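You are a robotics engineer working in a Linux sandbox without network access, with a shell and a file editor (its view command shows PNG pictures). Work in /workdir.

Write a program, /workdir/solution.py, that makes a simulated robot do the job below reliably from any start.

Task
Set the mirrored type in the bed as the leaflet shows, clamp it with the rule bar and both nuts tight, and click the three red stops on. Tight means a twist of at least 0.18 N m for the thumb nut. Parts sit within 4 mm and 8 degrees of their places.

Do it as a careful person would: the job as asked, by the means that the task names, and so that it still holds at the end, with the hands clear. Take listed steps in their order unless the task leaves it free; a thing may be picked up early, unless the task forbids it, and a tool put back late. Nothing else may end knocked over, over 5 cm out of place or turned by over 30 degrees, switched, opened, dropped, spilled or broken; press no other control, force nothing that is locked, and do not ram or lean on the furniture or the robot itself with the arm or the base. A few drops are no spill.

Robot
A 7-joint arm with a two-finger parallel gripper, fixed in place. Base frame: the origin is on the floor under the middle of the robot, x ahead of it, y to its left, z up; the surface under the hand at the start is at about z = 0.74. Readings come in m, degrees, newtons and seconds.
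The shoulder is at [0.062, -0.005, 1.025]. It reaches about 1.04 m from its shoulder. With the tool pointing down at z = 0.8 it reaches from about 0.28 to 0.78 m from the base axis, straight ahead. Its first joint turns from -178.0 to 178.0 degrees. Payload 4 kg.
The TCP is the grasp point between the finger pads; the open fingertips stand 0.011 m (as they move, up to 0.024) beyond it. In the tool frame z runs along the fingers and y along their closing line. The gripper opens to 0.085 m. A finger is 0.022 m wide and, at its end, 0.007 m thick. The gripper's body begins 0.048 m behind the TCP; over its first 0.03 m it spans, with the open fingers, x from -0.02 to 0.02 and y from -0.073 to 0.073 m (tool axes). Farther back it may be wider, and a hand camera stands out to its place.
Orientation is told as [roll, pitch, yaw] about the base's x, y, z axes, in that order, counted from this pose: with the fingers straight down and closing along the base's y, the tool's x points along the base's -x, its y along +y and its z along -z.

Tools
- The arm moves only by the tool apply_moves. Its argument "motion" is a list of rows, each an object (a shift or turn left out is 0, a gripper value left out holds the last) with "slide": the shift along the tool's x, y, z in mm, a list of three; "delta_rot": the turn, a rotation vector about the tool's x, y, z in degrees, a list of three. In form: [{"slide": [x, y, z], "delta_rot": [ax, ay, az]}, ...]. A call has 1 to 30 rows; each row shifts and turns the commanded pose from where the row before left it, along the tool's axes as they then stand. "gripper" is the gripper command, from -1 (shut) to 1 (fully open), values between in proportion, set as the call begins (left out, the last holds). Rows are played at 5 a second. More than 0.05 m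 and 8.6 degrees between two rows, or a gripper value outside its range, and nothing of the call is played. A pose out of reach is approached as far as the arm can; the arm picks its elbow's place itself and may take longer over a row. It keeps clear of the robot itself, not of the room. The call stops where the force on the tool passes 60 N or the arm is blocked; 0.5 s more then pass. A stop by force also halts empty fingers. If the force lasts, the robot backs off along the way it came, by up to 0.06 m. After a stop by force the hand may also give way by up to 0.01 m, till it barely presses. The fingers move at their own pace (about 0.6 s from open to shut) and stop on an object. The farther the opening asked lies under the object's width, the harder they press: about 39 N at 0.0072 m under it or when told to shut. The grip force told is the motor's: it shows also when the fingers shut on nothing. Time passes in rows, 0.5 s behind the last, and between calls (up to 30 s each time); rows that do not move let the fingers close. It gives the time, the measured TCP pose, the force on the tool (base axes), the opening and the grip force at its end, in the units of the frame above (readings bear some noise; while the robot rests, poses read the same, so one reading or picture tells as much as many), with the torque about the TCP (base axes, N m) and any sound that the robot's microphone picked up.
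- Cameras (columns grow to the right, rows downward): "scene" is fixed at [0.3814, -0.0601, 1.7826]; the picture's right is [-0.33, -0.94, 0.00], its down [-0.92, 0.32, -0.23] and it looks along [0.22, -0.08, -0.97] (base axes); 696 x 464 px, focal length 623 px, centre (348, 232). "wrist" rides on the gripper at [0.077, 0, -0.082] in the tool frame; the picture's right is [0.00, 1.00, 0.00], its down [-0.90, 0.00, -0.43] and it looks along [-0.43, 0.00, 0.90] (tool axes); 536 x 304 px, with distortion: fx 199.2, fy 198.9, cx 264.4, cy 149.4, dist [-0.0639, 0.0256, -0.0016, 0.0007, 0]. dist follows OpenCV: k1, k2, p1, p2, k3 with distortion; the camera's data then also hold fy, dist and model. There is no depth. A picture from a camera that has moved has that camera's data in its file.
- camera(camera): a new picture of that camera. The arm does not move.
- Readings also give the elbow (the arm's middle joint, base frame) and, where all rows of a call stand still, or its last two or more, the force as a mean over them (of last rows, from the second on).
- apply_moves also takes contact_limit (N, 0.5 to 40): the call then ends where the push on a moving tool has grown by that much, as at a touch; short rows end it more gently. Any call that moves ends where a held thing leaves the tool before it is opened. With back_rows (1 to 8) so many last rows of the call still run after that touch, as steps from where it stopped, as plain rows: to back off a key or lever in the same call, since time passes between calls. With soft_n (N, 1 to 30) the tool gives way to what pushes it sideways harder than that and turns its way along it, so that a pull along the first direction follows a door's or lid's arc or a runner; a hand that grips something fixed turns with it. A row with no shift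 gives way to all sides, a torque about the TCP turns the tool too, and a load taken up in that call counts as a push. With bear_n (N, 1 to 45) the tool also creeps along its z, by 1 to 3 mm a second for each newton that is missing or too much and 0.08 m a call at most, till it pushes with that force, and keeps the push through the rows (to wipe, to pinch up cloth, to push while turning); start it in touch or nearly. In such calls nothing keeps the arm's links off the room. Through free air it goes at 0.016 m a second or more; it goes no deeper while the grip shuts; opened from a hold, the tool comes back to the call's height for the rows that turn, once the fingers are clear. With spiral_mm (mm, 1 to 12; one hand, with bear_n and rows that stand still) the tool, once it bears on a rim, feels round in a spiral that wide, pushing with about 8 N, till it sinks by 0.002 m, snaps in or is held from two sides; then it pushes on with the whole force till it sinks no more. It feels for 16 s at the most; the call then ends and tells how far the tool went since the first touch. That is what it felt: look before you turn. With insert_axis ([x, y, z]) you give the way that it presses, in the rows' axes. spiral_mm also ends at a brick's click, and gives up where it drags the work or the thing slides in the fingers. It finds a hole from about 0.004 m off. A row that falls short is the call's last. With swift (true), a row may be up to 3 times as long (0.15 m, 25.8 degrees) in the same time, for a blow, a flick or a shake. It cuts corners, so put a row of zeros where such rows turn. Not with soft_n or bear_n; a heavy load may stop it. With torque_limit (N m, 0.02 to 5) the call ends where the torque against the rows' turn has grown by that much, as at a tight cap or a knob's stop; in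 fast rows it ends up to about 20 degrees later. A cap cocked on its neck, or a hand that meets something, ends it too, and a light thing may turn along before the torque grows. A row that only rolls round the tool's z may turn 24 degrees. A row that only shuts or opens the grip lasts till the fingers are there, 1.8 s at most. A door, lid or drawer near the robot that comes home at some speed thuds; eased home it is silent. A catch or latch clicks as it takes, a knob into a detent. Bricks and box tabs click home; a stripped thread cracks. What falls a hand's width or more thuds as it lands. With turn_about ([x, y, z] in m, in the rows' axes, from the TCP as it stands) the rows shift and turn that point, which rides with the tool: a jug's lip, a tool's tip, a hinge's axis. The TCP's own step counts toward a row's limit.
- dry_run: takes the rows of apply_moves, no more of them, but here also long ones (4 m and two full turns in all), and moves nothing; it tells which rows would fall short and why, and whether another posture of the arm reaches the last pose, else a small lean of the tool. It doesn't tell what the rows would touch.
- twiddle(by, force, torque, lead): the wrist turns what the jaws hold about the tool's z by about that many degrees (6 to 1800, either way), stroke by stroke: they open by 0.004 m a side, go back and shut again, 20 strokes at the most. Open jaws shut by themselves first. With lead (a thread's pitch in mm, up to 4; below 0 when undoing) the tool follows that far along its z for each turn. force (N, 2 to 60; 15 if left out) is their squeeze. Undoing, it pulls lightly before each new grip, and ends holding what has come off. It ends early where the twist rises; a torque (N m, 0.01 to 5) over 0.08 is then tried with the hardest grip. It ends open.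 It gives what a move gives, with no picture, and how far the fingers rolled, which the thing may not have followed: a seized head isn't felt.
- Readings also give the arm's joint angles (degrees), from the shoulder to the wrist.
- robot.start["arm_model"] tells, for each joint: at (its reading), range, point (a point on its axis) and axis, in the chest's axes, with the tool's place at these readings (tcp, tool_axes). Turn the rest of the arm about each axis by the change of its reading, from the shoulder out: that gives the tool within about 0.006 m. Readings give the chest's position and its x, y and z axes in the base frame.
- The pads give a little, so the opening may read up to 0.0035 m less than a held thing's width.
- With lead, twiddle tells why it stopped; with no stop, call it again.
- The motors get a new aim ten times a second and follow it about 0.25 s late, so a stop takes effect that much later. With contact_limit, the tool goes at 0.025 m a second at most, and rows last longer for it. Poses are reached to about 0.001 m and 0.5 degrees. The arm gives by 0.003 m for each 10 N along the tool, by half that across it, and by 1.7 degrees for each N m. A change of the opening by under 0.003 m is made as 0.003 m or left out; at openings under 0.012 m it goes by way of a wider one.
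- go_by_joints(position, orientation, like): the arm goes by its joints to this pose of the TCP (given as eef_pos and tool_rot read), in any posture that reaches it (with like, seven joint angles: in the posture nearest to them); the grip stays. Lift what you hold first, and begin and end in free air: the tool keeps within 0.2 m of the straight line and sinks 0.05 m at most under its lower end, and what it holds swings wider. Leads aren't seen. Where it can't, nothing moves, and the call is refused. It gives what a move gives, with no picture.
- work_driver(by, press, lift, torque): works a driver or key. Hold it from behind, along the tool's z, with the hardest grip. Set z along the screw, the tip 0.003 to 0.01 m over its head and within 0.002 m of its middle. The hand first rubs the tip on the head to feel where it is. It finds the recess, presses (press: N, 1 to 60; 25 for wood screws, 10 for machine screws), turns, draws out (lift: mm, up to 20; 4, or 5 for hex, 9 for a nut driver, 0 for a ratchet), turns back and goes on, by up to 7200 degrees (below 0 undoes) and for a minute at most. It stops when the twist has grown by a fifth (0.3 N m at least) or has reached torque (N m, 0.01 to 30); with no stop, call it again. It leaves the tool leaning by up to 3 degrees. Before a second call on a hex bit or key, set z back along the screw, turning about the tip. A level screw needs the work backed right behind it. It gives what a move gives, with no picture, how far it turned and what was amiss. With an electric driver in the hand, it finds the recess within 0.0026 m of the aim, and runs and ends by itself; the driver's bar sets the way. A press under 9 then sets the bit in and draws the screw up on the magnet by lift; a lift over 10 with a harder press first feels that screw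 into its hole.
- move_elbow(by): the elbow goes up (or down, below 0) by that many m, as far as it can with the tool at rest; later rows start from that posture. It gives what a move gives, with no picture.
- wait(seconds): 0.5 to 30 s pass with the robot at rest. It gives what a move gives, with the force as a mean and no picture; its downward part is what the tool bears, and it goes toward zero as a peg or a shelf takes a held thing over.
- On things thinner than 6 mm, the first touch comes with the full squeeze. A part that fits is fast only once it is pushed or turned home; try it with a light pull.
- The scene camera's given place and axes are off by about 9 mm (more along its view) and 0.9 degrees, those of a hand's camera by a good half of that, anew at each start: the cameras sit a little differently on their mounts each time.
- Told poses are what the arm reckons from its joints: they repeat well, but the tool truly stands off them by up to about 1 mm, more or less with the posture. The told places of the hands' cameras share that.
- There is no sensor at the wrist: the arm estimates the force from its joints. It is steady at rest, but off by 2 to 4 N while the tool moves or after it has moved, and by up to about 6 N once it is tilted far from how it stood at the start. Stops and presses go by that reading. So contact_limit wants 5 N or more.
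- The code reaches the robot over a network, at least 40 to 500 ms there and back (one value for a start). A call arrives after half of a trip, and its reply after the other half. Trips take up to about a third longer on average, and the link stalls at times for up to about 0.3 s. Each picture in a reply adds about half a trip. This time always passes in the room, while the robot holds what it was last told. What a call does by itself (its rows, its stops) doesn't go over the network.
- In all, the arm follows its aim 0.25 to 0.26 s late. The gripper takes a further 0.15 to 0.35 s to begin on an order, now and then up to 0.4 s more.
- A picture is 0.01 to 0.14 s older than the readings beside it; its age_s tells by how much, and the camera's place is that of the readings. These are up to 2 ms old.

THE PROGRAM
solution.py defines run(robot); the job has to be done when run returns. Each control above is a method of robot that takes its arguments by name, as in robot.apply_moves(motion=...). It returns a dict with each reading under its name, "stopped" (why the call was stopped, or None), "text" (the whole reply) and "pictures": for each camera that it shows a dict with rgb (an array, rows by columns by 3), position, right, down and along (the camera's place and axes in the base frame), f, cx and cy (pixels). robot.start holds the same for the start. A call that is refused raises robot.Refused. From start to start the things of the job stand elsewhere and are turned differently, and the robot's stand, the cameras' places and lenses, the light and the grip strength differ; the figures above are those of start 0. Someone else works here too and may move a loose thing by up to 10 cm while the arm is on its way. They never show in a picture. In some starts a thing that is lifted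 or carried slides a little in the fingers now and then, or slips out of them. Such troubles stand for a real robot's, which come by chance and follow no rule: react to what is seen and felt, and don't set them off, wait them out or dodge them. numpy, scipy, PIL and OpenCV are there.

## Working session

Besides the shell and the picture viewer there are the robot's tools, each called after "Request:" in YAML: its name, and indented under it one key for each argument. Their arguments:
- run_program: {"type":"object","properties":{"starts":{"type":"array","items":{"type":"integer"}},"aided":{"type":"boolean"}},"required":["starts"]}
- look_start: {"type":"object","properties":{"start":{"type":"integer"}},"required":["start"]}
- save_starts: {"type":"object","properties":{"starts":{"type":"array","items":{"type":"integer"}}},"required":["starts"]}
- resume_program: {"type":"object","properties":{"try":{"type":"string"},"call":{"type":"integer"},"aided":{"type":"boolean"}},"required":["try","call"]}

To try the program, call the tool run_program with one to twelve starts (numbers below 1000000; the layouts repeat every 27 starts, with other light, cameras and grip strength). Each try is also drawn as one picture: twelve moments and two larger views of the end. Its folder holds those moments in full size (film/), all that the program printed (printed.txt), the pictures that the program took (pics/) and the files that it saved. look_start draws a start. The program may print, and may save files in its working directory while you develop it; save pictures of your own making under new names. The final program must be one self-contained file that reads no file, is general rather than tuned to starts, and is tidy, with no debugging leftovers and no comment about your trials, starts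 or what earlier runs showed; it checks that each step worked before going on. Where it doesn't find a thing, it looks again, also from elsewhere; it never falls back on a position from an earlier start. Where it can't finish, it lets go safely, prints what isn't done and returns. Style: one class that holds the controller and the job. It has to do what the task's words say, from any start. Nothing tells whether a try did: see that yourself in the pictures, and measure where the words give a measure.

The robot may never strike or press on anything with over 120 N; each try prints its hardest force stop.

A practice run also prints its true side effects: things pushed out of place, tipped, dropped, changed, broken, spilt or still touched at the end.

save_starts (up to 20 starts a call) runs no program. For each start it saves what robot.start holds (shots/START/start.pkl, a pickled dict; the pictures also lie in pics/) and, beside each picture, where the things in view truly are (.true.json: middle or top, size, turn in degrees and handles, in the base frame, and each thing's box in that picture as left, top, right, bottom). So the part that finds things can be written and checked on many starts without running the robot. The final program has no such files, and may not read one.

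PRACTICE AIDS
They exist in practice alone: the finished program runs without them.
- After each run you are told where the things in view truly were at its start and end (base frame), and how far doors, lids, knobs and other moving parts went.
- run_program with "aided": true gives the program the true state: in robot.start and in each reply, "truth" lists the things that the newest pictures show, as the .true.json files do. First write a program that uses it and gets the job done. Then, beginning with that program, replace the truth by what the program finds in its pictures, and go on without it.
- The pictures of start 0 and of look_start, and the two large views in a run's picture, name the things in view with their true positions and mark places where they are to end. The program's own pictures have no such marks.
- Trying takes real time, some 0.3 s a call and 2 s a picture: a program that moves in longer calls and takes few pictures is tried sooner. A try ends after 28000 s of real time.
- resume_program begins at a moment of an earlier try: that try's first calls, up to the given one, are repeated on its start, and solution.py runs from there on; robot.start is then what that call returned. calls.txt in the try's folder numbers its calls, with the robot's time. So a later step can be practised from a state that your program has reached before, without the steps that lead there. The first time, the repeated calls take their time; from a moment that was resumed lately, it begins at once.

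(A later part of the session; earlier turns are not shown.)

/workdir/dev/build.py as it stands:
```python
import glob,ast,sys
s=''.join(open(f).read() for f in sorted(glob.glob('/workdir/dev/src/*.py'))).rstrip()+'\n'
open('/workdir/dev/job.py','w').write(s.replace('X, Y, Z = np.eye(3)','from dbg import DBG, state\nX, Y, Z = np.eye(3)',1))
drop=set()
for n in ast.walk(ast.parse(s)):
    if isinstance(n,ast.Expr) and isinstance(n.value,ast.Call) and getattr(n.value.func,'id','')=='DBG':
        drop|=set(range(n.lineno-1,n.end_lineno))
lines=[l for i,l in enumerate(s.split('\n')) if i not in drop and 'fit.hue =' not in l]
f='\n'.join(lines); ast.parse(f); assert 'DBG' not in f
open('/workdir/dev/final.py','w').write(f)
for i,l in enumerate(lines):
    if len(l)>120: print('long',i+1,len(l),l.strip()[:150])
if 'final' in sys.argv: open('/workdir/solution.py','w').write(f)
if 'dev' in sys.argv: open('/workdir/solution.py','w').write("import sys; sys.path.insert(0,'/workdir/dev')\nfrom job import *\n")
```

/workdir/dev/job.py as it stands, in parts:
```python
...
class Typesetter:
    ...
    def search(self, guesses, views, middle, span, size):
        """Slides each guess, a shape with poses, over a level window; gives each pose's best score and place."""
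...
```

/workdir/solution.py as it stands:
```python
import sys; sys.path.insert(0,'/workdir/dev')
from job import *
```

Request:
run_program:
  starts: [282,287,292,293,294,295,296,297,298,299,300,301]

```text
start 282: the program ran to its end; ended at 1555 s after 808 calls; force stops 0; side effects: none; picture: runs/046_start282/film.png
truly, at the start (base frame, m): type bed middle [0.553, 0.125, 0.764], turned -90.0 degrees; letter n block middle [0.516, 0.365, 0.761], turned -20.0 degrees; letter i block middle [0.716, 0.475, 0.752], turned 167.0 degrees; letter g block middle [0.604, -0.04, 0.761], turned 161.0 degrees; letter h block middle [0.547, 0.47, 0.752], turned 84.0 degrees; letter t block middle [0.617, 0.47, 0.752], turned 94.0 degrees; star block middle [0.767, 0.103, 0.752], turned 75.0 degrees; letter o block middle [0.634, 0.339, 0.761], turned -52.0 degrees; letter w block middle [0.699, 0.359, 0.761], turned -16.0 degrees; letter l block middle [0.641, 0.409, 0.761], turned 170.0 degrees; moon block middle [0.459, 0.386, 0.761], turned -156.0 degrees; brass rule bar middle [0.701, 0.125, 0.766], turned -90.0 degrees; thumb nut middle [0.542, -0.025, 0.754], turned -68.0 degrees; thumb nut middle [0.452, -0.029, 0.752], turned -82.0 degrees; lay stop middle [0.664, -0.057, 0.756], turned 83.0 degrees; lay stop middle [0.534, -0.13, 0.756], turned 176.0 degrees
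truly, at the end (base frame, m): type bed middle [0.554, 0.125, 0.764], turned -90.0 degrees; letter n block middle [0.59, 0.081, 0.768], turned 90.0 degrees; letter i block middle [0.59, 0.101, 0.768], turned 90.0 degrees; letter g block middle [0.59, 0.119, 0.768], turned -90.0 degrees; letter h block middle [0.59, 0.144, 0.769], turned 90.0 degrees; letter t block middle [0.59, 0.169, 0.769], turned -91.0 degrees; star block middle [0.518, 0.077, 0.768], turned -90.0 degrees; letter o block middle [0.518, 0.098, 0.768], turned -90.0 degrees; letter w block middle [0.518, 0.129, 0.769], turned -90.0 degrees; letter l block middle [0.518, 0.155, 0.769], turned -90.0 degrees; moon block middle [0.519, 0.172, 0.769], turned -90.0 degrees; brass rule bar middle [0.555, 0.124, 0.771], turned 90.0 degrees; thumb nut middle [0.554, 0.217, 0.773], turned 173.0 degrees; thumb nut middle [0.553, 0.033, 0.773], turned -100.0 degrees; lay stop middle [0.482, 0.089, 0.772], turned -39.0 degrees; lay stop middle [0.609, 0.202, 0.772], turned -133.0 degrees
The type is set and clamped, and the stops are on.

start 287: the program ran to its end; ended at 1563 s after 756 calls; force stops 0; side effects: none; picture: runs/046_start287/film.png
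truly, at the start (base frame, m): type bed middle [0.459, 0.124, 0.764], turned -39.0 degrees; letter n block middle [0.745, 0.37, 0.756], turned -9.0 degrees; letter i block middle [0.556, 0.468, 0.752], turned 106.0 degrees; letter g block middle [0.673, -0.189, 0.761], turned 158.0 degrees; letter h block middle [0.647, 0.223, 0.761], turned -171.0 degrees; letter t block middle [0.61, 0.357, 0.761], turned -37.0 degrees; star block middle [0.762, 0.282, 0.752], turned 70.0 degrees; letter o block middle [0.677, 0.349, 0.761], turned -2.0 degrees; letter w block middle [0.714, 0.458, 0.757], turned 173.0 degrees; letter l block middle [0.644, 0.274, 0.761], turned 97.0 degrees; moon block middle [0.529, 0.313, 0.761], turned 104.0 degrees; brass rule bar middle [0.719, 0.059, 0.766], turned -80.0 degrees; thumb nut middle [0.581, -0.072, 0.754], turned 152.0 degrees; thumb nut middle [0.586, -0.211, 0.745], turned 26.0 degrees; lay stop middle [0.563, -0.128, 0.756], turned -156.0 degrees; lay stop middle [0.502, -0.17, 0.756], turned -101.0 degrees
truly, at the end (base frame, m): type bed middle [0.46, 0.123, 0.764], turned -39.0 degrees; letter n block middle [0.516, 0.123, 0.768], turned 141.0 degrees; letter i block middle [0.501, 0.136, 0.768], turned 141.0 degrees; letter g block middle [0.487, 0.148, 0.768], turned -39.0 degrees; letter h block middle [0.468, 0.163, 0.769], turned 141.0 degrees; letter t block middle [0.449, 0.178, 0.769], turned -39.0 degrees; star block middle [0.474, 0.065, 0.768], turned -39.0 degrees; letter o block middle [0.458, 0.079, 0.768], turned -39.0 degrees; letter w block middle [0.434, 0.098, 0.768], turned -39.0 degrees; letter l block middle [0.414, 0.115, 0.768], turned -39.0 degrees; moon block middle [0.4, 0.125, 0.768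], turned -39.0 degrees; brass rule bar middle [0.461, 0.123, 0.771], turned 141.0 degrees; thumb nut middle [0.389, 0.181, 0.773], turned 168.0 degrees; thumb nut middle [0.531, 0.065, 0.773], turned -50.0 degrees; lay stop middle [0.442, 0.044, 0.772], turned -143.0 degrees; lay stop middle [0.434, 0.215, 0.772], turned -176.0 degrees
The type is set and clamped, and the stops are on.

start 292: the program ran to its end; ended at 1563 s after 793 calls; force stops 0; side effects: none; picture: runs/046_start292/film.png
truly, at the start (base frame, m): type bed middle [0.553, 0.225, 0.764], turned -90.0 degrees; letter n block middle [0.574, 0.564, 0.757], turned 124.0 degrees; letter i block middle [0.452, 0.44, 0.759], turned 91.0 degrees; letter g block middle [0.614, 0.074, 0.761], turned 101.0 degrees; letter h block middle [0.65, 0.417, 0.761], turned -143.0 degrees; letter t block middle [0.431, 0.381, 0.751], turned -9.0 degrees; star block middle [0.786, 0.444, 0.752], turned 57.0 degrees; letter o block middle [0.502, 0.498, 0.761], turned -151.0 degrees; letter w block middle [0.713, 0.517, 0.761], turned 129.0 degrees; letter l block middle [0.495, 0.574, 0.749], turned -36.0 degrees; moon block middle [0.59, 0.449, 0.761], turned -48.0 degrees; brass rule bar middle [0.701, 0.225, 0.766], turned -90.0 degrees; thumb nut middle [0.556, -0.01, 0.754], turned -94.0 degrees; thumb nut middle [0.537, -0.085, 0.754], turned 157.0 degrees; lay stop middle [0.668, -0.019, 0.756], turned -119.0 degrees; lay stop middle [0.488, -0.065, 0.756], turned 133.0 degrees
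truly, at the end (base frame, m): type bed middle [0.553, 0.225, 0.764], turned -90.0 degrees; letter n block middle [0.589, 0.182, 0.768], turned 90.0 degrees; letter i block middle [0.589, 0.202, 0.768], turned 90.0 degrees; letter g block middle [0.589, 0.22, 0.768], turned -90.0 degrees; letter h block middle [0.59, 0.245, 0.769], turned 90.0 degrees; letter t block middle [0.59, 0.268, 0.769], turned -90.0 degrees; star block middle [0.518, 0.177, 0.768], turned -90.0 degrees; letter o block middle [0.518, 0.199, 0.768], turned 90.0 degrees; letter w block middle [0.518, 0.229, 0.768], turned -90.0 degrees; letter l block middle [0.518, 0.256, 0.769], turned -91.0 degrees; moon block middle [0.518, 0.273, 0.769], turned -91.0 degrees; brass rule bar middle [0.554, 0.225, 0.771], turned 90.0 degrees; thumb nut middle [0.553, 0.133, 0.773], turned -99.0 degrees; thumb nut middle [0.554, 0.317, 0.773], turned -74.0 degrees; lay stop middle [0.482, 0.261, 0.772], turned 18.0 degrees; lay stop middle [0.609, 0.303, 0.772], turned -113.0 degrees
The type is set and clamped, and the stops are on.

start 293: the program ran to its end; ended at 1553 s after 772 calls; force stops 0; side effects: none; picture: runs/046_start293/film.png
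truly, at the start (base frame, m): type bed middle [0.57, -0.028, 0.764], turned -86.0 degrees; letter n block middle [0.679, 0.255, 0.761], turned 161.0 degrees; letter i block middle [0.717, 0.326, 0.761], turned -11.0 degrees; letter g block middle [0.561, -0.231, 0.761], turned 16.0 degrees; letter h block middle [0.551, 0.219, 0.759], turned -94.0 degrees; letter t block middle [0.676, 0.182, 0.761], turned -147.0 degrees; star block middle [0.897, 0.009, 0.752], turned 0.0 degrees; letter o block middle [0.666, 0.361, 0.757], turned -110.0 degrees; letter w block middle [0.717, 0.064, 0.761], turned 89.0 degrees; letter l block middle [0.598, 0.175, 0.761], turned 106.0 degrees; moon block middle [0.808, 0.247, 0.761], turned -36.0 degrees; brass rule bar middle [0.807, 0.037, 0.766], turned 110.0 degrees; thumb nut middle [0.756, -0.186, 0.754], turned -85.0 degrees; thumb nut middle [0.651, -0.186, 0.754], turned -6.0 degrees; lay stop middle [0.694, 0.013, 0.756], turned 164.0 degrees; lay stop middle [0.669, -0.229, 0.756], turned -141.0 degrees
truly, at the end (base frame, m): type bed middle [0.57, -0.028, 0.764], turned -86.0 degrees; letter n block middle [0.609, -0.069, 0.768], turned 94.0 degrees; letter i block middle [0.608, -0.049, 0.768], turned -86.0 degrees; letter g block middle [0.607, -0.031, 0.768], turned -86.0 degrees; letter h block middle [0.605, -0.006, 0.768], turned -86.0 degrees; letter t block middle [0.603, 0.017, 0.768], turned -86.0 degrees; star block middle [0.538, -0.079, 0.768], turned -86.0 degrees; letter o block middle [0.537, -0.057, 0.768], turned 94.0 degrees; letter w block middle [0.535, -0.027, 0.768], turned -86.0 degrees; letter l block middle [0.532, 0.0, 0.768], turned -86.0 degrees; moon block middle [0.531, 0.016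, 0.768], turned -86.0 degrees; brass rule bar middle [0.571, -0.029, 0.771], turned 94.0 degrees; thumb nut middle [0.577, -0.12, 0.773], turned -101.0 degrees; thumb nut middle [0.564, 0.064, 0.773], turned 157.0 degrees; lay stop middle [0.62, 0.053, 0.772], turned 115.0 degrees; lay stop middle [0.501, -0.069, 0.772], turned -53.0 degrees
The type is set and clamped, and the stops are on.

start 294: the program ran to its end; ended at 1529 s after 742 calls; force stops 0; side effects: none; picture: runs/046_start294/film.png
truly, at the start (base frame, m): type bed middle [0.553, -0.075, 0.764], turned -90.0 degrees; letter n block middle [0.596, 0.145, 0.761], turned -90.0 degrees; letter i block middle [0.5, 0.159, 0.761], turned 138.0 degrees; letter g block middle [0.638, -0.274, 0.761], turned -25.0 degrees; letter h block middle [0.675, 0.191, 0.761], turned 147.0 degrees; letter t block middle [0.668, 0.077, 0.761], turned -130.0 degrees; star block middle [0.744, 0.123, 0.757], turned 99.0 degrees; letter o block middle [0.513, 0.09, 0.761], turned -90.0 degrees; letter w block middle [0.557, 0.259, 0.758], turned -24.0 degrees; letter l block middle [0.491, 0.222, 0.761], turned 89.0 degrees; moon block middle [0.691, 0.267, 0.751], turned -55.0 degrees; brass rule bar middle [0.712, -0.217, 0.762], turned -79.0 degrees; thumb nut middle [0.452, -0.329, 0.751], turned 49.0 degrees; thumb nut middle [0.581, -0.384, 0.754], turned 36.0 degrees; lay stop middle [0.651, -0.364, 0.756], turned 101.0 degrees; lay stop middle [0.53, -0.312, 0.756], turned -142.0 degrees
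truly, at the end (base frame, m): type bed middle [0.554, -0.076, 0.764], turned -90.0 degrees; letter n block middle [0.59, -0.119, 0.768], turned 90.0 degrees; letter i block middle [0.59, -0.1, 0.768], turned -90.0 degrees; letter g block middle [0.59, -0.081, 0.768], turned -90.0 degrees; letter h block middle [0.59, -0.057, 0.769], turned 90.0 degrees; letter t block middle [0.591, -0.033, 0.769], turned -90.0 degrees; star block middle [0.518, -0.124, 0.768], turned -90.0 degrees; letter o block middle [0.518, -0.103, 0.768], turned -90.0 degrees; letter w block middle [0.518, -0.072, 0.769], turned -90.0 degrees; letter l block middle [0.519, -0.045, 0.769], turned -90.0 degrees; moon block middle [0.518, -0.029, 0.769], turned -90.0 degrees; brass rule bar middle [0.555, -0.076, 0.771], turned 90.0 degrees; thumb nut middle [0.555, 0.016, 0.773], turned -32.0 degrees; thumb nut middle [0.554, -0.168, 0.773], turned 173.0 degrees; lay stop middle [0.482, -0.04, 0.772], turned -20.0 degrees; lay stop middle [0.482, -0.112, 0.772], turned -86.0 degrees
The type is set and clamped, and the stops are on.

start 295: the program ran to its end; ended at 1856 s after 982 calls; force stops 0; side effects: none; picture: runs/046_start295/film.png
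truly, at the start (base frame, m): type bed middle [0.484, 0.2, 0.764], turned 16.0 degrees; letter n block middle [0.504, 0.56, 0.756], turned 85.0 degrees; letter i block middle [0.59, 0.472, 0.761], turned -93.0 degrees; letter g block middle [0.605, -0.123, 0.752], turned 164.0 degrees; letter h block middle [0.678, 0.445, 0.761], turned -90.0 degrees; letter t block middle [0.568, 0.562, 0.757], turned 144.0 degrees; star block middle [0.767, 0.15, 0.752], turned 169.0 degrees; letter o block middle [0.593, 0.423, 0.761], turned 47.0 degrees; letter w block middle [0.738, 0.564, 0.752], turned 141.0 degrees; letter l block middle [0.529, 0.449, 0.761], turned 76.0 degrees; moon block middle [0.471, 0.412, 0.761], turned -124.0 degrees; brass rule bar middle [0.675, 0.148, 0.764], turned 98.0 degrees; thumb nut middle [0.546, -0.086, 0.754], turned -120.0 degrees; thumb nut middle [0.642, -0.055, 0.754], turned -141.0 degrees; lay stop middle [0.467, -0.065, 0.756], turned 137.0 degrees; lay stop middle [0.46, -0.003, 0.756], turned 86.0 degrees
truly, at the end (base frame, m): type bed middle [0.486, 0.201, 0.764], turned 15.0 degrees; letter n block middle [0.517, 0.247, 0.768], turned 15.0 degrees; letter i block middle [0.499, 0.242, 0.768], turned -165.0 degrees; letter g block middle [0.481, 0.237, 0.768], turned 15.0 degrees; letter h block middle [0.457, 0.23, 0.769], turned -165.0 degrees; letter t block middle [0.434, 0.224, 0.769], turned 15.0 degrees; star block middle [0.541, 0.179, 0.768], turned 15.0 degrees; letter o block middle [0.52, 0.174, 0.768], turned 15.0 degrees; letter w block middle [0.491, 0.165, 0.768], turned 15.0 degrees; letter l block middle [0.465, 0.158, 0.769], turned 15.0 degrees; moon block middle [0.45, 0.154, 0.769], turned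 15.0 degrees; brass rule bar middle [0.486, 0.201, 0.771], turned 15.0 degrees; thumb nut middle [0.574, 0.225, 0.773], turned -132.0 degrees; thumb nut middle [0.397, 0.176, 0.773], turned -95.0 degrees; lay stop middle [0.396, 0.233, 0.772], turned 40.0 degrees; lay stop middle [0.539, 0.141, 0.772], turned 84.0 degrees
The type is set and clamped, and the stops are on.

start 296: the program ran to its end; ended at 1713 s after 791 calls; force stops 0; side effects: none; picture: runs/046_start296/film.png
truly, at the start (base frame, m): type bed middle [0.603, 0.075, 0.764], turned -90.0 degrees; letter n block middle [0.612, 0.421, 0.752], turned -99.0 degrees; letter i block middle [0.536, 0.358, 0.761], turned 37.0 degrees; letter g block middle [0.62, -0.082, 0.761], turned -44.0 degrees; letter h block middle [0.728, 0.295, 0.761], turned -90.0 degrees; letter t block middle [0.79, 0.411, 0.757], turned 161.0 degrees; star block middle [0.728, 0.178, 0.761], turned -2.0 degrees; letter o block middle [0.668, 0.286, 0.761], turned 25.0 degrees; letter w block middle [0.728, 0.355, 0.761], turned -90.0 degrees; letter l block middle [0.656, 0.224, 0.761], turned 128.0 degrees; moon block middle [0.683, 0.421, 0.752], turned -104.0 degrees; brass rule bar middle [0.8, 0.076, 0.749], turned -90.0 degrees; thumb nut middle [0.698, -0.1, 0.754], turned -97.0 degrees; thumb nut middle [0.661, -0.207, 0.754], turned 118.0 degrees; lay stop middle [0.725, -0.258, 0.747], turned -22.0 degrees; lay stop middle [0.712, -0.226, 0.756], turned -117.0 degrees
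truly, at the end (base frame, m): type bed middle [0.604, 0.075, 0.764], turned -90.0 degrees; letter n block middle [0.64, 0.032, 0.768], turned 90.0 degrees; letter i block middle [0.64, 0.052, 0.768], turned 90.0 degrees; letter g block middle [0.64, 0.07, 0.768], turned -90.0 degrees; letter h block middle [0.64, 0.095, 0.769], turned 90.0 degrees; letter t block middle [0.64, 0.118, 0.769], turned -90.0 degrees; star block middle [0.568, 0.027, 0.768], turned -90.0 degrees; letter o block middle [0.569, 0.049, 0.768], turned -90.0 degrees; letter w block middle [0.569, 0.079, 0.769], turned -90.0 degrees; letter l block middle [0.569, 0.106, 0.769], turned -90.0 degrees; moon block middle [0.568, 0.122, 0.769], turned -90.0 degrees; brass rule bar middle [0.605, 0.075, 0.771], turned 90.0 degrees; thumb nut middle [0.604, 0.167, 0.773], turned -101.0 degrees; thumb nut middle [0.604, -0.017, 0.773], turned 14.0 degrees; lay stop middle [0.532, 0.111, 0.772], turned -38.0 degrees; lay stop middle [0.532, 0.039, 0.772], turned -11.0 degrees
The type is set and clamped, and the stops are on.

start 297: the program ran to its end; ended at 1593 s after 741 calls; force stops 0; side effects: none; picture: runs/046_start297/film.png
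truly, at the start (base frame, m): type bed middle [0.553, -0.075, 0.764], turned -90.0 degrees; letter n block middle [0.658, 0.128, 0.761], turned -95.0 degrees; letter i block middle [0.513, 0.2, 0.761], turned -90.0 degrees; letter g block middle [0.673, -0.429, 0.752], turned 68.0 degrees; letter h block middle [0.548, 0.259, 0.757], turned -144.0 degrees; letter t block middle [0.565, 0.13, 0.761], turned -166.0 degrees; star block middle [0.796, 0.094, 0.752], turned 166.0 degrees; letter o block middle [0.447, 0.149, 0.758], turned 55.0 degrees; letter w block middle [0.714, 0.27, 0.752], turned -69.0 degrees; letter l block middle [0.736, 0.192, 0.758], turned 87.0 degrees; moon block middle [0.612, 0.22, 0.761], turned 80.0 degrees; brass rule bar middle [0.7, -0.051, 0.766], turned 88.0 degrees; thumb nut middle [0.51, -0.415, 0.745], turned 35.0 degrees; thumb nut middle [0.629, -0.424, 0.745], turned -3.0 degrees; lay stop middle [0.635, -0.294, 0.756], turned 135.0 degrees; lay stop middle [0.489, -0.278, 0.756], turned 88.0 degrees
truly, at the end (base frame, m): type bed middle [0.554, -0.075, 0.764], turned -90.0 degrees; letter n block middle [0.589, -0.119, 0.768], turned 89.0 degrees; letter i block middle [0.589, -0.099, 0.768], turned -91.0 degrees; letter g block middle [0.589, -0.081, 0.768], turned -91.0 degrees; letter h block middle [0.59, -0.056, 0.769], turned 89.0 degrees; letter t block middle [0.59, -0.033, 0.769], turned -91.0 degrees; star block middle [0.518, -0.123, 0.768], turned -90.0 degrees; letter o block middle [0.518, -0.102, 0.768], turned 90.0 degrees; letter w block middle [0.518, -0.071, 0.768], turned -90.0 degrees; letter l block middle [0.518, -0.044, 0.769], turned -90.0 degrees; moon block middle [0.519, -0.028, 0.769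], turned -90.0 degrees; brass rule bar middle [0.554, -0.076, 0.771], turned 89.0 degrees; thumb nut middle [0.554, 0.017, 0.773], turned -153.0 degrees; thumb nut middle [0.553, -0.167, 0.773], turned 128.0 degrees; lay stop middle [0.481, -0.111, 0.772], turned -41.0 degrees; lay stop middle [0.609, 0.002, 0.772], turned -167.0 degrees
The type is set and clamped, and the stops are on.

start 298: the program ran to its end; ended at 1528 s after 782 calls; force stops 0; side effects: none; picture: runs/046_start298/film.png
truly, at the start (base frame, m): type bed middle [0.553, 0.125, 0.764], turned -90.0 degrees; letter n block middle [0.594, 0.38, 0.761], turned 141.0 degrees; letter i block middle [0.646, 0.289, 0.761], turned 95.0 degrees; letter g block middle [0.689, -0.149, 0.761], turned -136.0 degrees; letter h block middle [0.487, 0.294, 0.761], turned -90.0 degrees; letter t block middle [0.594, 0.464, 0.756], turned -9.0 degrees; star block middle [0.734, 0.322, 0.759], turned -93.0 degrees; letter o block middle [0.598, 0.285, 0.761], turned 3.0 degrees; letter w block middle [0.703, 0.378, 0.761], turned -136.0 degrees; letter l block middle [0.53, 0.469, 0.752], turned 155.0 degrees; moon block middle [0.477, 0.344, 0.761], turned 7.0 degrees; brass rule bar middle [0.739, 0.11, 0.758], turned -94.0 degrees; thumb nut middle [0.555, -0.105, 0.754], turned -81.0 degrees; thumb nut middle [0.464, -0.048, 0.754], turned 163.0 degrees; lay stop middle [0.501, -0.071, 0.756], turned -151.0 degrees; lay stop middle [0.55, -0.028, 0.756], turned 57.0 degrees
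truly, at the end (base frame, m): type bed middle [0.554, 0.125, 0.764], turned -90.0 degrees; letter n block middle [0.59, 0.082, 0.768], turned 90.0 degrees; letter i block middle [0.589, 0.101, 0.768], turned -90.0 degrees; letter g block middle [0.59, 0.12, 0.768], turned -90.0 degrees; letter h block middle [0.59, 0.144, 0.769], turned -90.0 degrees; letter t block middle [0.59, 0.168, 0.769], turned -90.0 degrees; star block middle [0.518, 0.077, 0.768], turned -90.0 degrees; letter o block middle [0.518, 0.098, 0.768], turned 90.0 degrees; letter w block middle [0.518, 0.129, 0.768], turned -90.0 degrees; letter l block middle [0.518, 0.156, 0.769], turned -91.0 degrees; moon block middle [0.518, 0.173, 0.769], turned -91.0 degrees; brass rule bar middle [0.554, 0.125, 0.771], turned -90.0 degrees; thumb nut middle [0.554, 0.217, 0.773], turned 74.0 degrees; thumb nut middle [0.553, 0.033, 0.773], turned -143.0 degrees; lay stop middle [0.482, 0.089, 0.772], turned -5.0 degrees; lay stop middle [0.609, 0.203, 0.772], turned -124.0 degrees
The type is set and clamped, and the stops are on.

start 299: the program ran to its end; ended at 1744 s after 733 calls; force stops 0; side effects: none; picture: runs/046_start299/film.png
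truly, at the start (base frame, m): type bed middle [0.603, 0.125, 0.764], turned -90.0 degrees; letter n block middle [0.646, 0.345, 0.761], turned -90.0 degrees; letter i block middle [0.573, 0.305, 0.761], turned -2.0 degrees; letter g block middle [0.735, -0.211, 0.757], turned -37.0 degrees; letter h block middle [0.707, 0.345, 0.761], turned 18.0 degrees; letter t block middle [0.646, 0.29, 0.761], turned 90.0 degrees; star block middle [0.765, -0.031, 0.761], turned 63.0 degrees; letter o block middle [0.551, 0.463, 0.757], turned -44.0 degrees; letter w block middle [0.764, 0.418, 0.761], turned -78.0 degrees; letter l block middle [0.653, 0.426, 0.761], turned -117.0 degrees; moon block middle [0.519, 0.293, 0.761], turned 76.0 degrees; brass rule bar middle [0.805, 0.207, 0.749], turned -92.0 degrees; thumb nut middle [0.595, -0.066, 0.754], turned 140.0 degrees; thumb nut middle [0.691, -0.109, 0.754], turned -179.0 degrees; lay stop middle [0.522, -0.11, 0.756], turned 103.0 degrees; lay stop middle [0.658, -0.19, 0.756], turned 102.0 degrees
truly, at the end (base frame, m): type bed middle [0.604, 0.125, 0.764], turned -90.0 degrees; letter n block middle [0.64, 0.082, 0.768], turned -90.0 degrees; letter i block middle [0.64, 0.101, 0.768], turned 90.0 degrees; letter g block middle [0.64, 0.12, 0.768], turned -90.0 degrees; letter h block middle [0.64, 0.144, 0.769], turned -90.0 degrees; letter t block middle [0.64, 0.168, 0.769], turned -90.0 degrees; star block middle [0.568, 0.077, 0.768], turned -90.0 degrees; letter o block middle [0.569, 0.099, 0.768], turned 90.0 degrees; letter w block middle [0.568, 0.129, 0.769], turned -90.0 degrees; letter l block middle [0.568, 0.156, 0.769], turned -90.0 degrees; moon block middle [0.569, 0.172, 0.769], turned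 -90.0 degrees; brass rule bar middle [0.605, 0.125, 0.771], turned -90.0 degrees; thumb nut middle [0.604, 0.217, 0.773], turned -54.0 degrees; thumb nut middle [0.604, 0.033, 0.773], turned 18.0 degrees; lay stop middle [0.659, 0.203, 0.772], turned 119.0 degrees; lay stop middle [0.532, 0.089, 0.772], turned -139.0 degrees
The type is set and clamped, and the stops are on.

start 300: the program ran to its end; ended at 1546 s after 750 calls; force stops 0; side effects: none; picture: runs/046_start300/film.png
truly, at the start (base frame, m): type bed middle [0.484, 0.119, 0.764], turned 8.0 degrees; letter n block middle [0.58, 0.286, 0.761], turned -142.0 degrees; letter i block middle [0.701, 0.374, 0.761], turned 2.0 degrees; letter g block middle [0.497, -0.078, 0.761], turned -180.0 degrees; letter h block middle [0.735, 0.478, 0.752], turned 178.0 degrees; letter t block middle [0.663, 0.384, 0.761], turned 160.0 degrees; star block middle [0.762, 0.213, 0.752], turned -125.0 degrees; letter o block middle [0.468, 0.298, 0.761], turned 110.0 degrees; letter w block middle [0.622, 0.467, 0.756], turned 58.0 degrees; letter l block middle [0.654, 0.322, 0.761], turned -159.0 degrees; moon block middle [0.493, 0.438, 0.761], turned -49.0 degrees; brass rule bar middle [0.732, 0.062, 0.762], turned -99.0 degrees; thumb nut middle [0.518, -0.127, 0.754], turned -102.0 degrees; thumb nut middle [0.65, -0.148, 0.754], turned -19.0 degrees; lay stop middle [0.632, 0.215, 0.756], turned -132.0 degrees; lay stop middle [0.651, -0.022, 0.756], turned 147.0 degrees
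truly, at the end (base frame, m): type bed middle [0.485, 0.12, 0.764], turned 8.0 degrees; letter n block middle [0.523, 0.161, 0.768], turned -172.0 degrees; letter i block middle [0.503, 0.159, 0.768], turned 8.0 degrees; letter g block middle [0.485, 0.156, 0.768], turned 8.0 degrees; letter h block middle [0.461, 0.153, 0.768], turned 8.0 degrees; letter t block middle [0.437, 0.15, 0.769], turned 8.0 degrees; star block middle [0.537, 0.091, 0.768], turned 8.0 degrees; letter o block middle [0.516, 0.088, 0.768], turned 8.0 degrees; letter w block middle [0.486, 0.084, 0.768], turned 8.0 degrees; letter l block middle [0.459, 0.08, 0.769], turned 8.0 degrees; moon block middle [0.443, 0.077, 0.769], turned 8.0 degrees; brass rule bar middle [0.484, 0.12, 0.771], turned -172.0 degrees; thumb nut middle [0.576, 0.132, 0.773], turned 141.0 degrees; thumb nut middle [0.394, 0.107, 0.773], turned 47.0 degrees; lay stop middle [0.459, 0.043, 0.772], turned -27.0 degrees; lay stop middle [0.53, 0.053, 0.772], turned 112.0 degrees
The type is set and clamped, and the stops are on.

start 301: the program ran to its end; ended at 1367 s after 672 calls; force stops 0; side effects: none; picture: runs/046_start301/film.png
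truly, at the start (base frame, m): type bed middle [0.562, 0.039, 0.764], turned 100.0 degrees; letter n block middle [0.57, 0.371, 0.752], turned -76.0 degrees; letter i block middle [0.648, 0.314, 0.761], turned -106.0 degrees; letter g block middle [0.686, -0.252, 0.761], turned -91.0 degrees; letter h block middle [0.634, 0.223, 0.761], turned -89.0 degrees; letter t block middle [0.582, 0.295, 0.761], turned -91.0 degrees; star block middle [0.759, -0.004, 0.752], turned 177.0 degrees; letter o block middle [0.447, 0.23, 0.758], turned -128.0 degrees; letter w block middle [0.739, 0.343, 0.757], turned -162.0 degrees; letter l block middle [0.655, 0.369, 0.752], turned -142.0 degrees; moon block middle [0.642, 0.27, 0.761], turned -45.0 degrees; brass rule bar middle [0.701, 0.025, 0.766], turned -90.0 degrees; thumb nut middle [0.492, -0.285, 0.754], turned -106.0 degrees; thumb nut middle [0.466, -0.192, 0.754], turned 135.0 degrees; lay stop middle [0.534, -0.307, 0.747], turned -93.0 degrees; lay stop middle [0.607, -0.165, 0.756], turned -40.0 degrees
truly, at the end (base frame, m): type bed middle [0.563, 0.04, 0.764], turned 100.0 degrees; letter n block middle [0.52, 0.076, 0.768], turned -80.0 degrees; letter i block middle [0.523, 0.057, 0.768], turned -80.0 degrees; letter g block middle [0.526, 0.039, 0.768], turned 100.0 degrees; letter h block middle [0.53, 0.014, 0.769], turned 99.0 degrees; letter t block middle [0.534, -0.009, 0.769], turned 99.0 degrees; star block middle [0.59, 0.093, 0.768], turned 100.0 degrees; letter o block middle [0.593, 0.072, 0.768], turned 100.0 degrees; letter w block middle [0.598, 0.042, 0.769], turned 99.0 degrees; letter l block middle [0.603, 0.015, 0.769], turned 99.0 degrees; moon block middle [0.606, -0.001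, 0.769], turned 100.0 degrees; brass rule bar middle [0.562, 0.04, 0.771], turned -81.0 degrees; thumb nut middle [0.578, -0.051, 0.773], turned -8.0 degrees; thumb nut middle [0.547, 0.13, 0.773], turned -177.0 degrees; lay stop middle [0.628, 0.087, 0.772], turned -174.0 degrees; lay stop middle [0.521, -0.047, 0.772], turned 92.0 degrees
The type is set and clamped, and the stops are on.
```

```bash
cd /workdir/dev; python build.py final; cp final.py final_047.py; cd ../runs; for d in 046_*; do echo "$d: $(awk '{print $1}' $d/dbg.txt | sort | uniq -c | grep -E 'dropped|missed|gone|seek|doubt|shove|spiral|find|^ *[0-9]+ no|joints|regrasp' | awk '{printf "%s=%s ",$2,$1}')"; done; grep -h '^doubt' 046_*/dbg.txt | cut -c1-75 | awk '{for(i=1;i<=NF;i++) if($i ~ /^s0/ && substr($i,2)+0<=0.55) {print; break}}' | head -30
```

```text
046_start282: doubt=1 regrasp=12 spiral=2 
046_start287: doubt=2 gone=1 joints=1 regrasp=7 seek=2 
046_start292: doubt=3 regrasp=11 
046_start293: dropped=1 find=1 regrasp=9 seek=1 
046_start294: doubt=1 joints=3 regrasp=7 seek=1 spiral=3 
046_start295: doubt=4 dropped=2 find=1 joints=8 regrasp=14 seek=7 
046_start296: doubt=1 regrasp=12 seek=1 
046_start297: doubt=1 regrasp=8 spiral=1 
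046_start298: doubt=1 gone=1 missed=1 regrasp=9 seek=3 
046_start299: regrasp=9 spiral=1 
046_start300: missed=1 regrasp=10 seek=2 
046_start301: doubt=1 regrasp=6 seek=1 
doubt I [715.5 475.  749.4] y167 t1 p6.6 s0.54 m0.73 n489 h[0.14 0.33] | I 
doubt star [448.6 267.1 756.2] y-12 t130 p4.0 s0.53 m0.00 n170 h[0.1  0.26]
doubt moon [809.9 403.2 757.1] y-162 t97 p4.2 s0.53 m0.57 n199 h[0.1 0.3] |
doubt I [728.3 340.4 757.7] y22 t121 p5.2 s0.54 m0.65 n302 h[0.1  0.34] | I
```

```bash
cd /workdir/runs; grep -E '^(dropped|missed|gone|seek|shove|find|no way|regrasp|DONE|spiral|put)' 046_start295/dbg.txt | cut -c1-130 | head -60; python - <<'EOF'
import glob,re
import numpy as np
lo={}
for d in sorted(glob.glob('/workdir/runs/046_*')):
    for l in open(d+'/dbg.txt'):
        k=l.split()[0]
        if k in('hover','held','sits'):
            s=float(re.search(r' s(\d\.\d+)',l)[1]); lo.setdefault(k,[]).append((s,d[-3:],l.split()[1] if k!='held' else re.search(r'\] (\w+) \[',l)[1]))
        if k=='bed': lo.setdefault(k,[]).append((float(l.split()[-2]),d[-3:]))
        if k=='calib': print(d[-3:],l.split(']')[-2][-30:],end=' ')
print()
for k,v in lo.items(): print(k,len(v),sorted(v)[:8])
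EOF
```

```text
regrasp N (np.float64(2.1), 32, np.float64(5.0), array([397., 524., 739.]), np.float64(0.0))
put -0.4 [ 0.2 -0.9  0.5]
DONE N 206.4
DONE I 238.3
dropped G 0.0 stopped in row 6: the held thing left the tool; the commanded pose is now the measured one
seek G [587.65 -79.43 739.42]
regrasp G (np.float64(4.2), 42, np.float64(30.0), array([564.,  19., 760.]), np.float64(90.0))
seek G [ 577.79 -171.8   739.42]
regrasp G (np.float64(4.2), 42, np.float64(29.0), array([564.,  19., 760.]), np.float64(90.0))
put 2.3 [-0.9 -1.2  4. ]
regrasp G (np.float64(3.4), 42, np.float64(30.0), array([564.,  39., 760.]), np.float64(90.0))
seek G [ 622.95 -166.42  739.42]
regrasp G (np.float64(3.4), 42, np.float64(30.0), array([564.,  39., 760.]), np.float64(90.0))
put 0.6 [ 0.  -1.2  1.9]
regrasp G (np.float64(3.5), 32, np.float64(30.0), array([562.,  29., 748.]), np.float64(0.0))
put 0.3 [-0.1 -0.8  2. ]
seek G [562.53  28.65 739.42]
DONE G 521.0
regrasp H (np.float64(2.0), 25.0, np.float64(15.0), array([562.,  29., 748.]), np.float64(0.0))
put 0.4 [-0.3 -1.4  2.5]
DONE H 580.2
regrasp T (np.float64(2.1), 21.8, np.float64(20.0), array([397., 524., 739.]), np.float64(0.0))
put -0.0 [ 0.  -0.2  1.7]
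DONE T 634.6
DONE star 669.6
DONE O 697.6
regrasp W (np.float64(2.4), 34.0, np.float64(30.0), array([397., 524., 739.]), np.float64(0.0))
put 0.4 [-0.1 -0.8  1.4]
DONE W 755.5
DONE L 784.7
find bed
DONE moon 838.9
DONE rule bar 885.0
DONE first nut 1062.5
dropped second nut 0.0 stopped in row 12: the held thing left the tool; the commanded pose is now the measured one
seek second nut [495.45  82.18 739.42]
DONE second nut 1266.5
DONE tight 1506.8
seek first stop [466.36 -65.67 739.42]
regrasp first stop (np.float64(1.0), 13.8, np.float64(1.0), array([564., -86., 755.]), np.float64(90.0))
put -0.7 [-0.4 -2.5 -1.4]
regrasp first stop (np.float64(3.8), 13.8, np.float64(60.0), array([562., -76., 748.]), np.float64(0.0))
put 0.3 [-0.1 -1.5  2.1]
DONE first stop 1645.7
regrasp second stop (np.float64(1.0), 13.8, np.float64(1.0), array([624., -11., 755.]), np.float64(90.0))
put 0.5 [-0.1 -2.1  2. ]
regrasp second stop (np.float64(3.8), 13.8, np.float64(30.0), array([622., -16., 748.]), np.float64(0.0))
put 0.6 [ 0.6 -2.   0.5]
DONE second stop 1743.1
seek third stop [459.63  -3.96 739.42]
regrasp third stop (np.float64(4.3), 13.8, np.float64(28.0), array([502.,  -1., 748.]), np.float64(0.0))
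put 2.0 [-0.1 -3.9  3.9]
DONE third stop 1841.5
282 oat64(0.71), np.float64(0.64)) 287 oat64(0.73), np.float64(0.72)) 292 loat64(0.75), np.float64(0.7)) 293 oat64(0.77), np.float64(0.73)) 294 oat64(0.72), np.float64(0.66)) 295 oat64(0.53), np.float64(0.02)) 296 loat64(0.84), np.float64(0.8)) 297 oat64(0.82), np.float64(0.79)) 298 oat64(0.69), np.float64(0.65)) 299 oat64(0.84), np.float64(0.78)) 300 oat64(0.59), np.float64(0.02)) 301 oat64(0.67), np.float64(0.02)) 
hover 313 [(0.08, '294', 'H'), (0.14, '287', 'star'), (0.16, '301', 'W'), (0.26, '296', 'T'), (0.43, '295', 'G'), (0.44, '295', 'G'), (0.5, '295', 'G'), (0.51, '295', 'star')]
held 311 [(0.46, '287', 'N'), (0.48, '295', 'H'), (0.5, '294', 'I'), (0.51, '282', 'W'), (0.51, '294', 'star'), (0.52, '282', 'I'), (0.52, '295', 'stop'), (0.52, '295', 'stop')]
bed 303 [(0.42, '293'), (0.45, '293'), (0.45, '293'), (0.45, '295'), (0.46, '294'), (0.47, '282'), (0.47, '295'), (0.48, '292')]
sits 661 [(0.33, '294', 'N'), (0.5, '298', 'first'), (0.52, '294', 'first'), (0.53, '295', 'I'), (0.53, '298', 'I'), (0.54, '287', 'first'), (0.54, '300', 'first'), (0.55, '292', 'L')]
```

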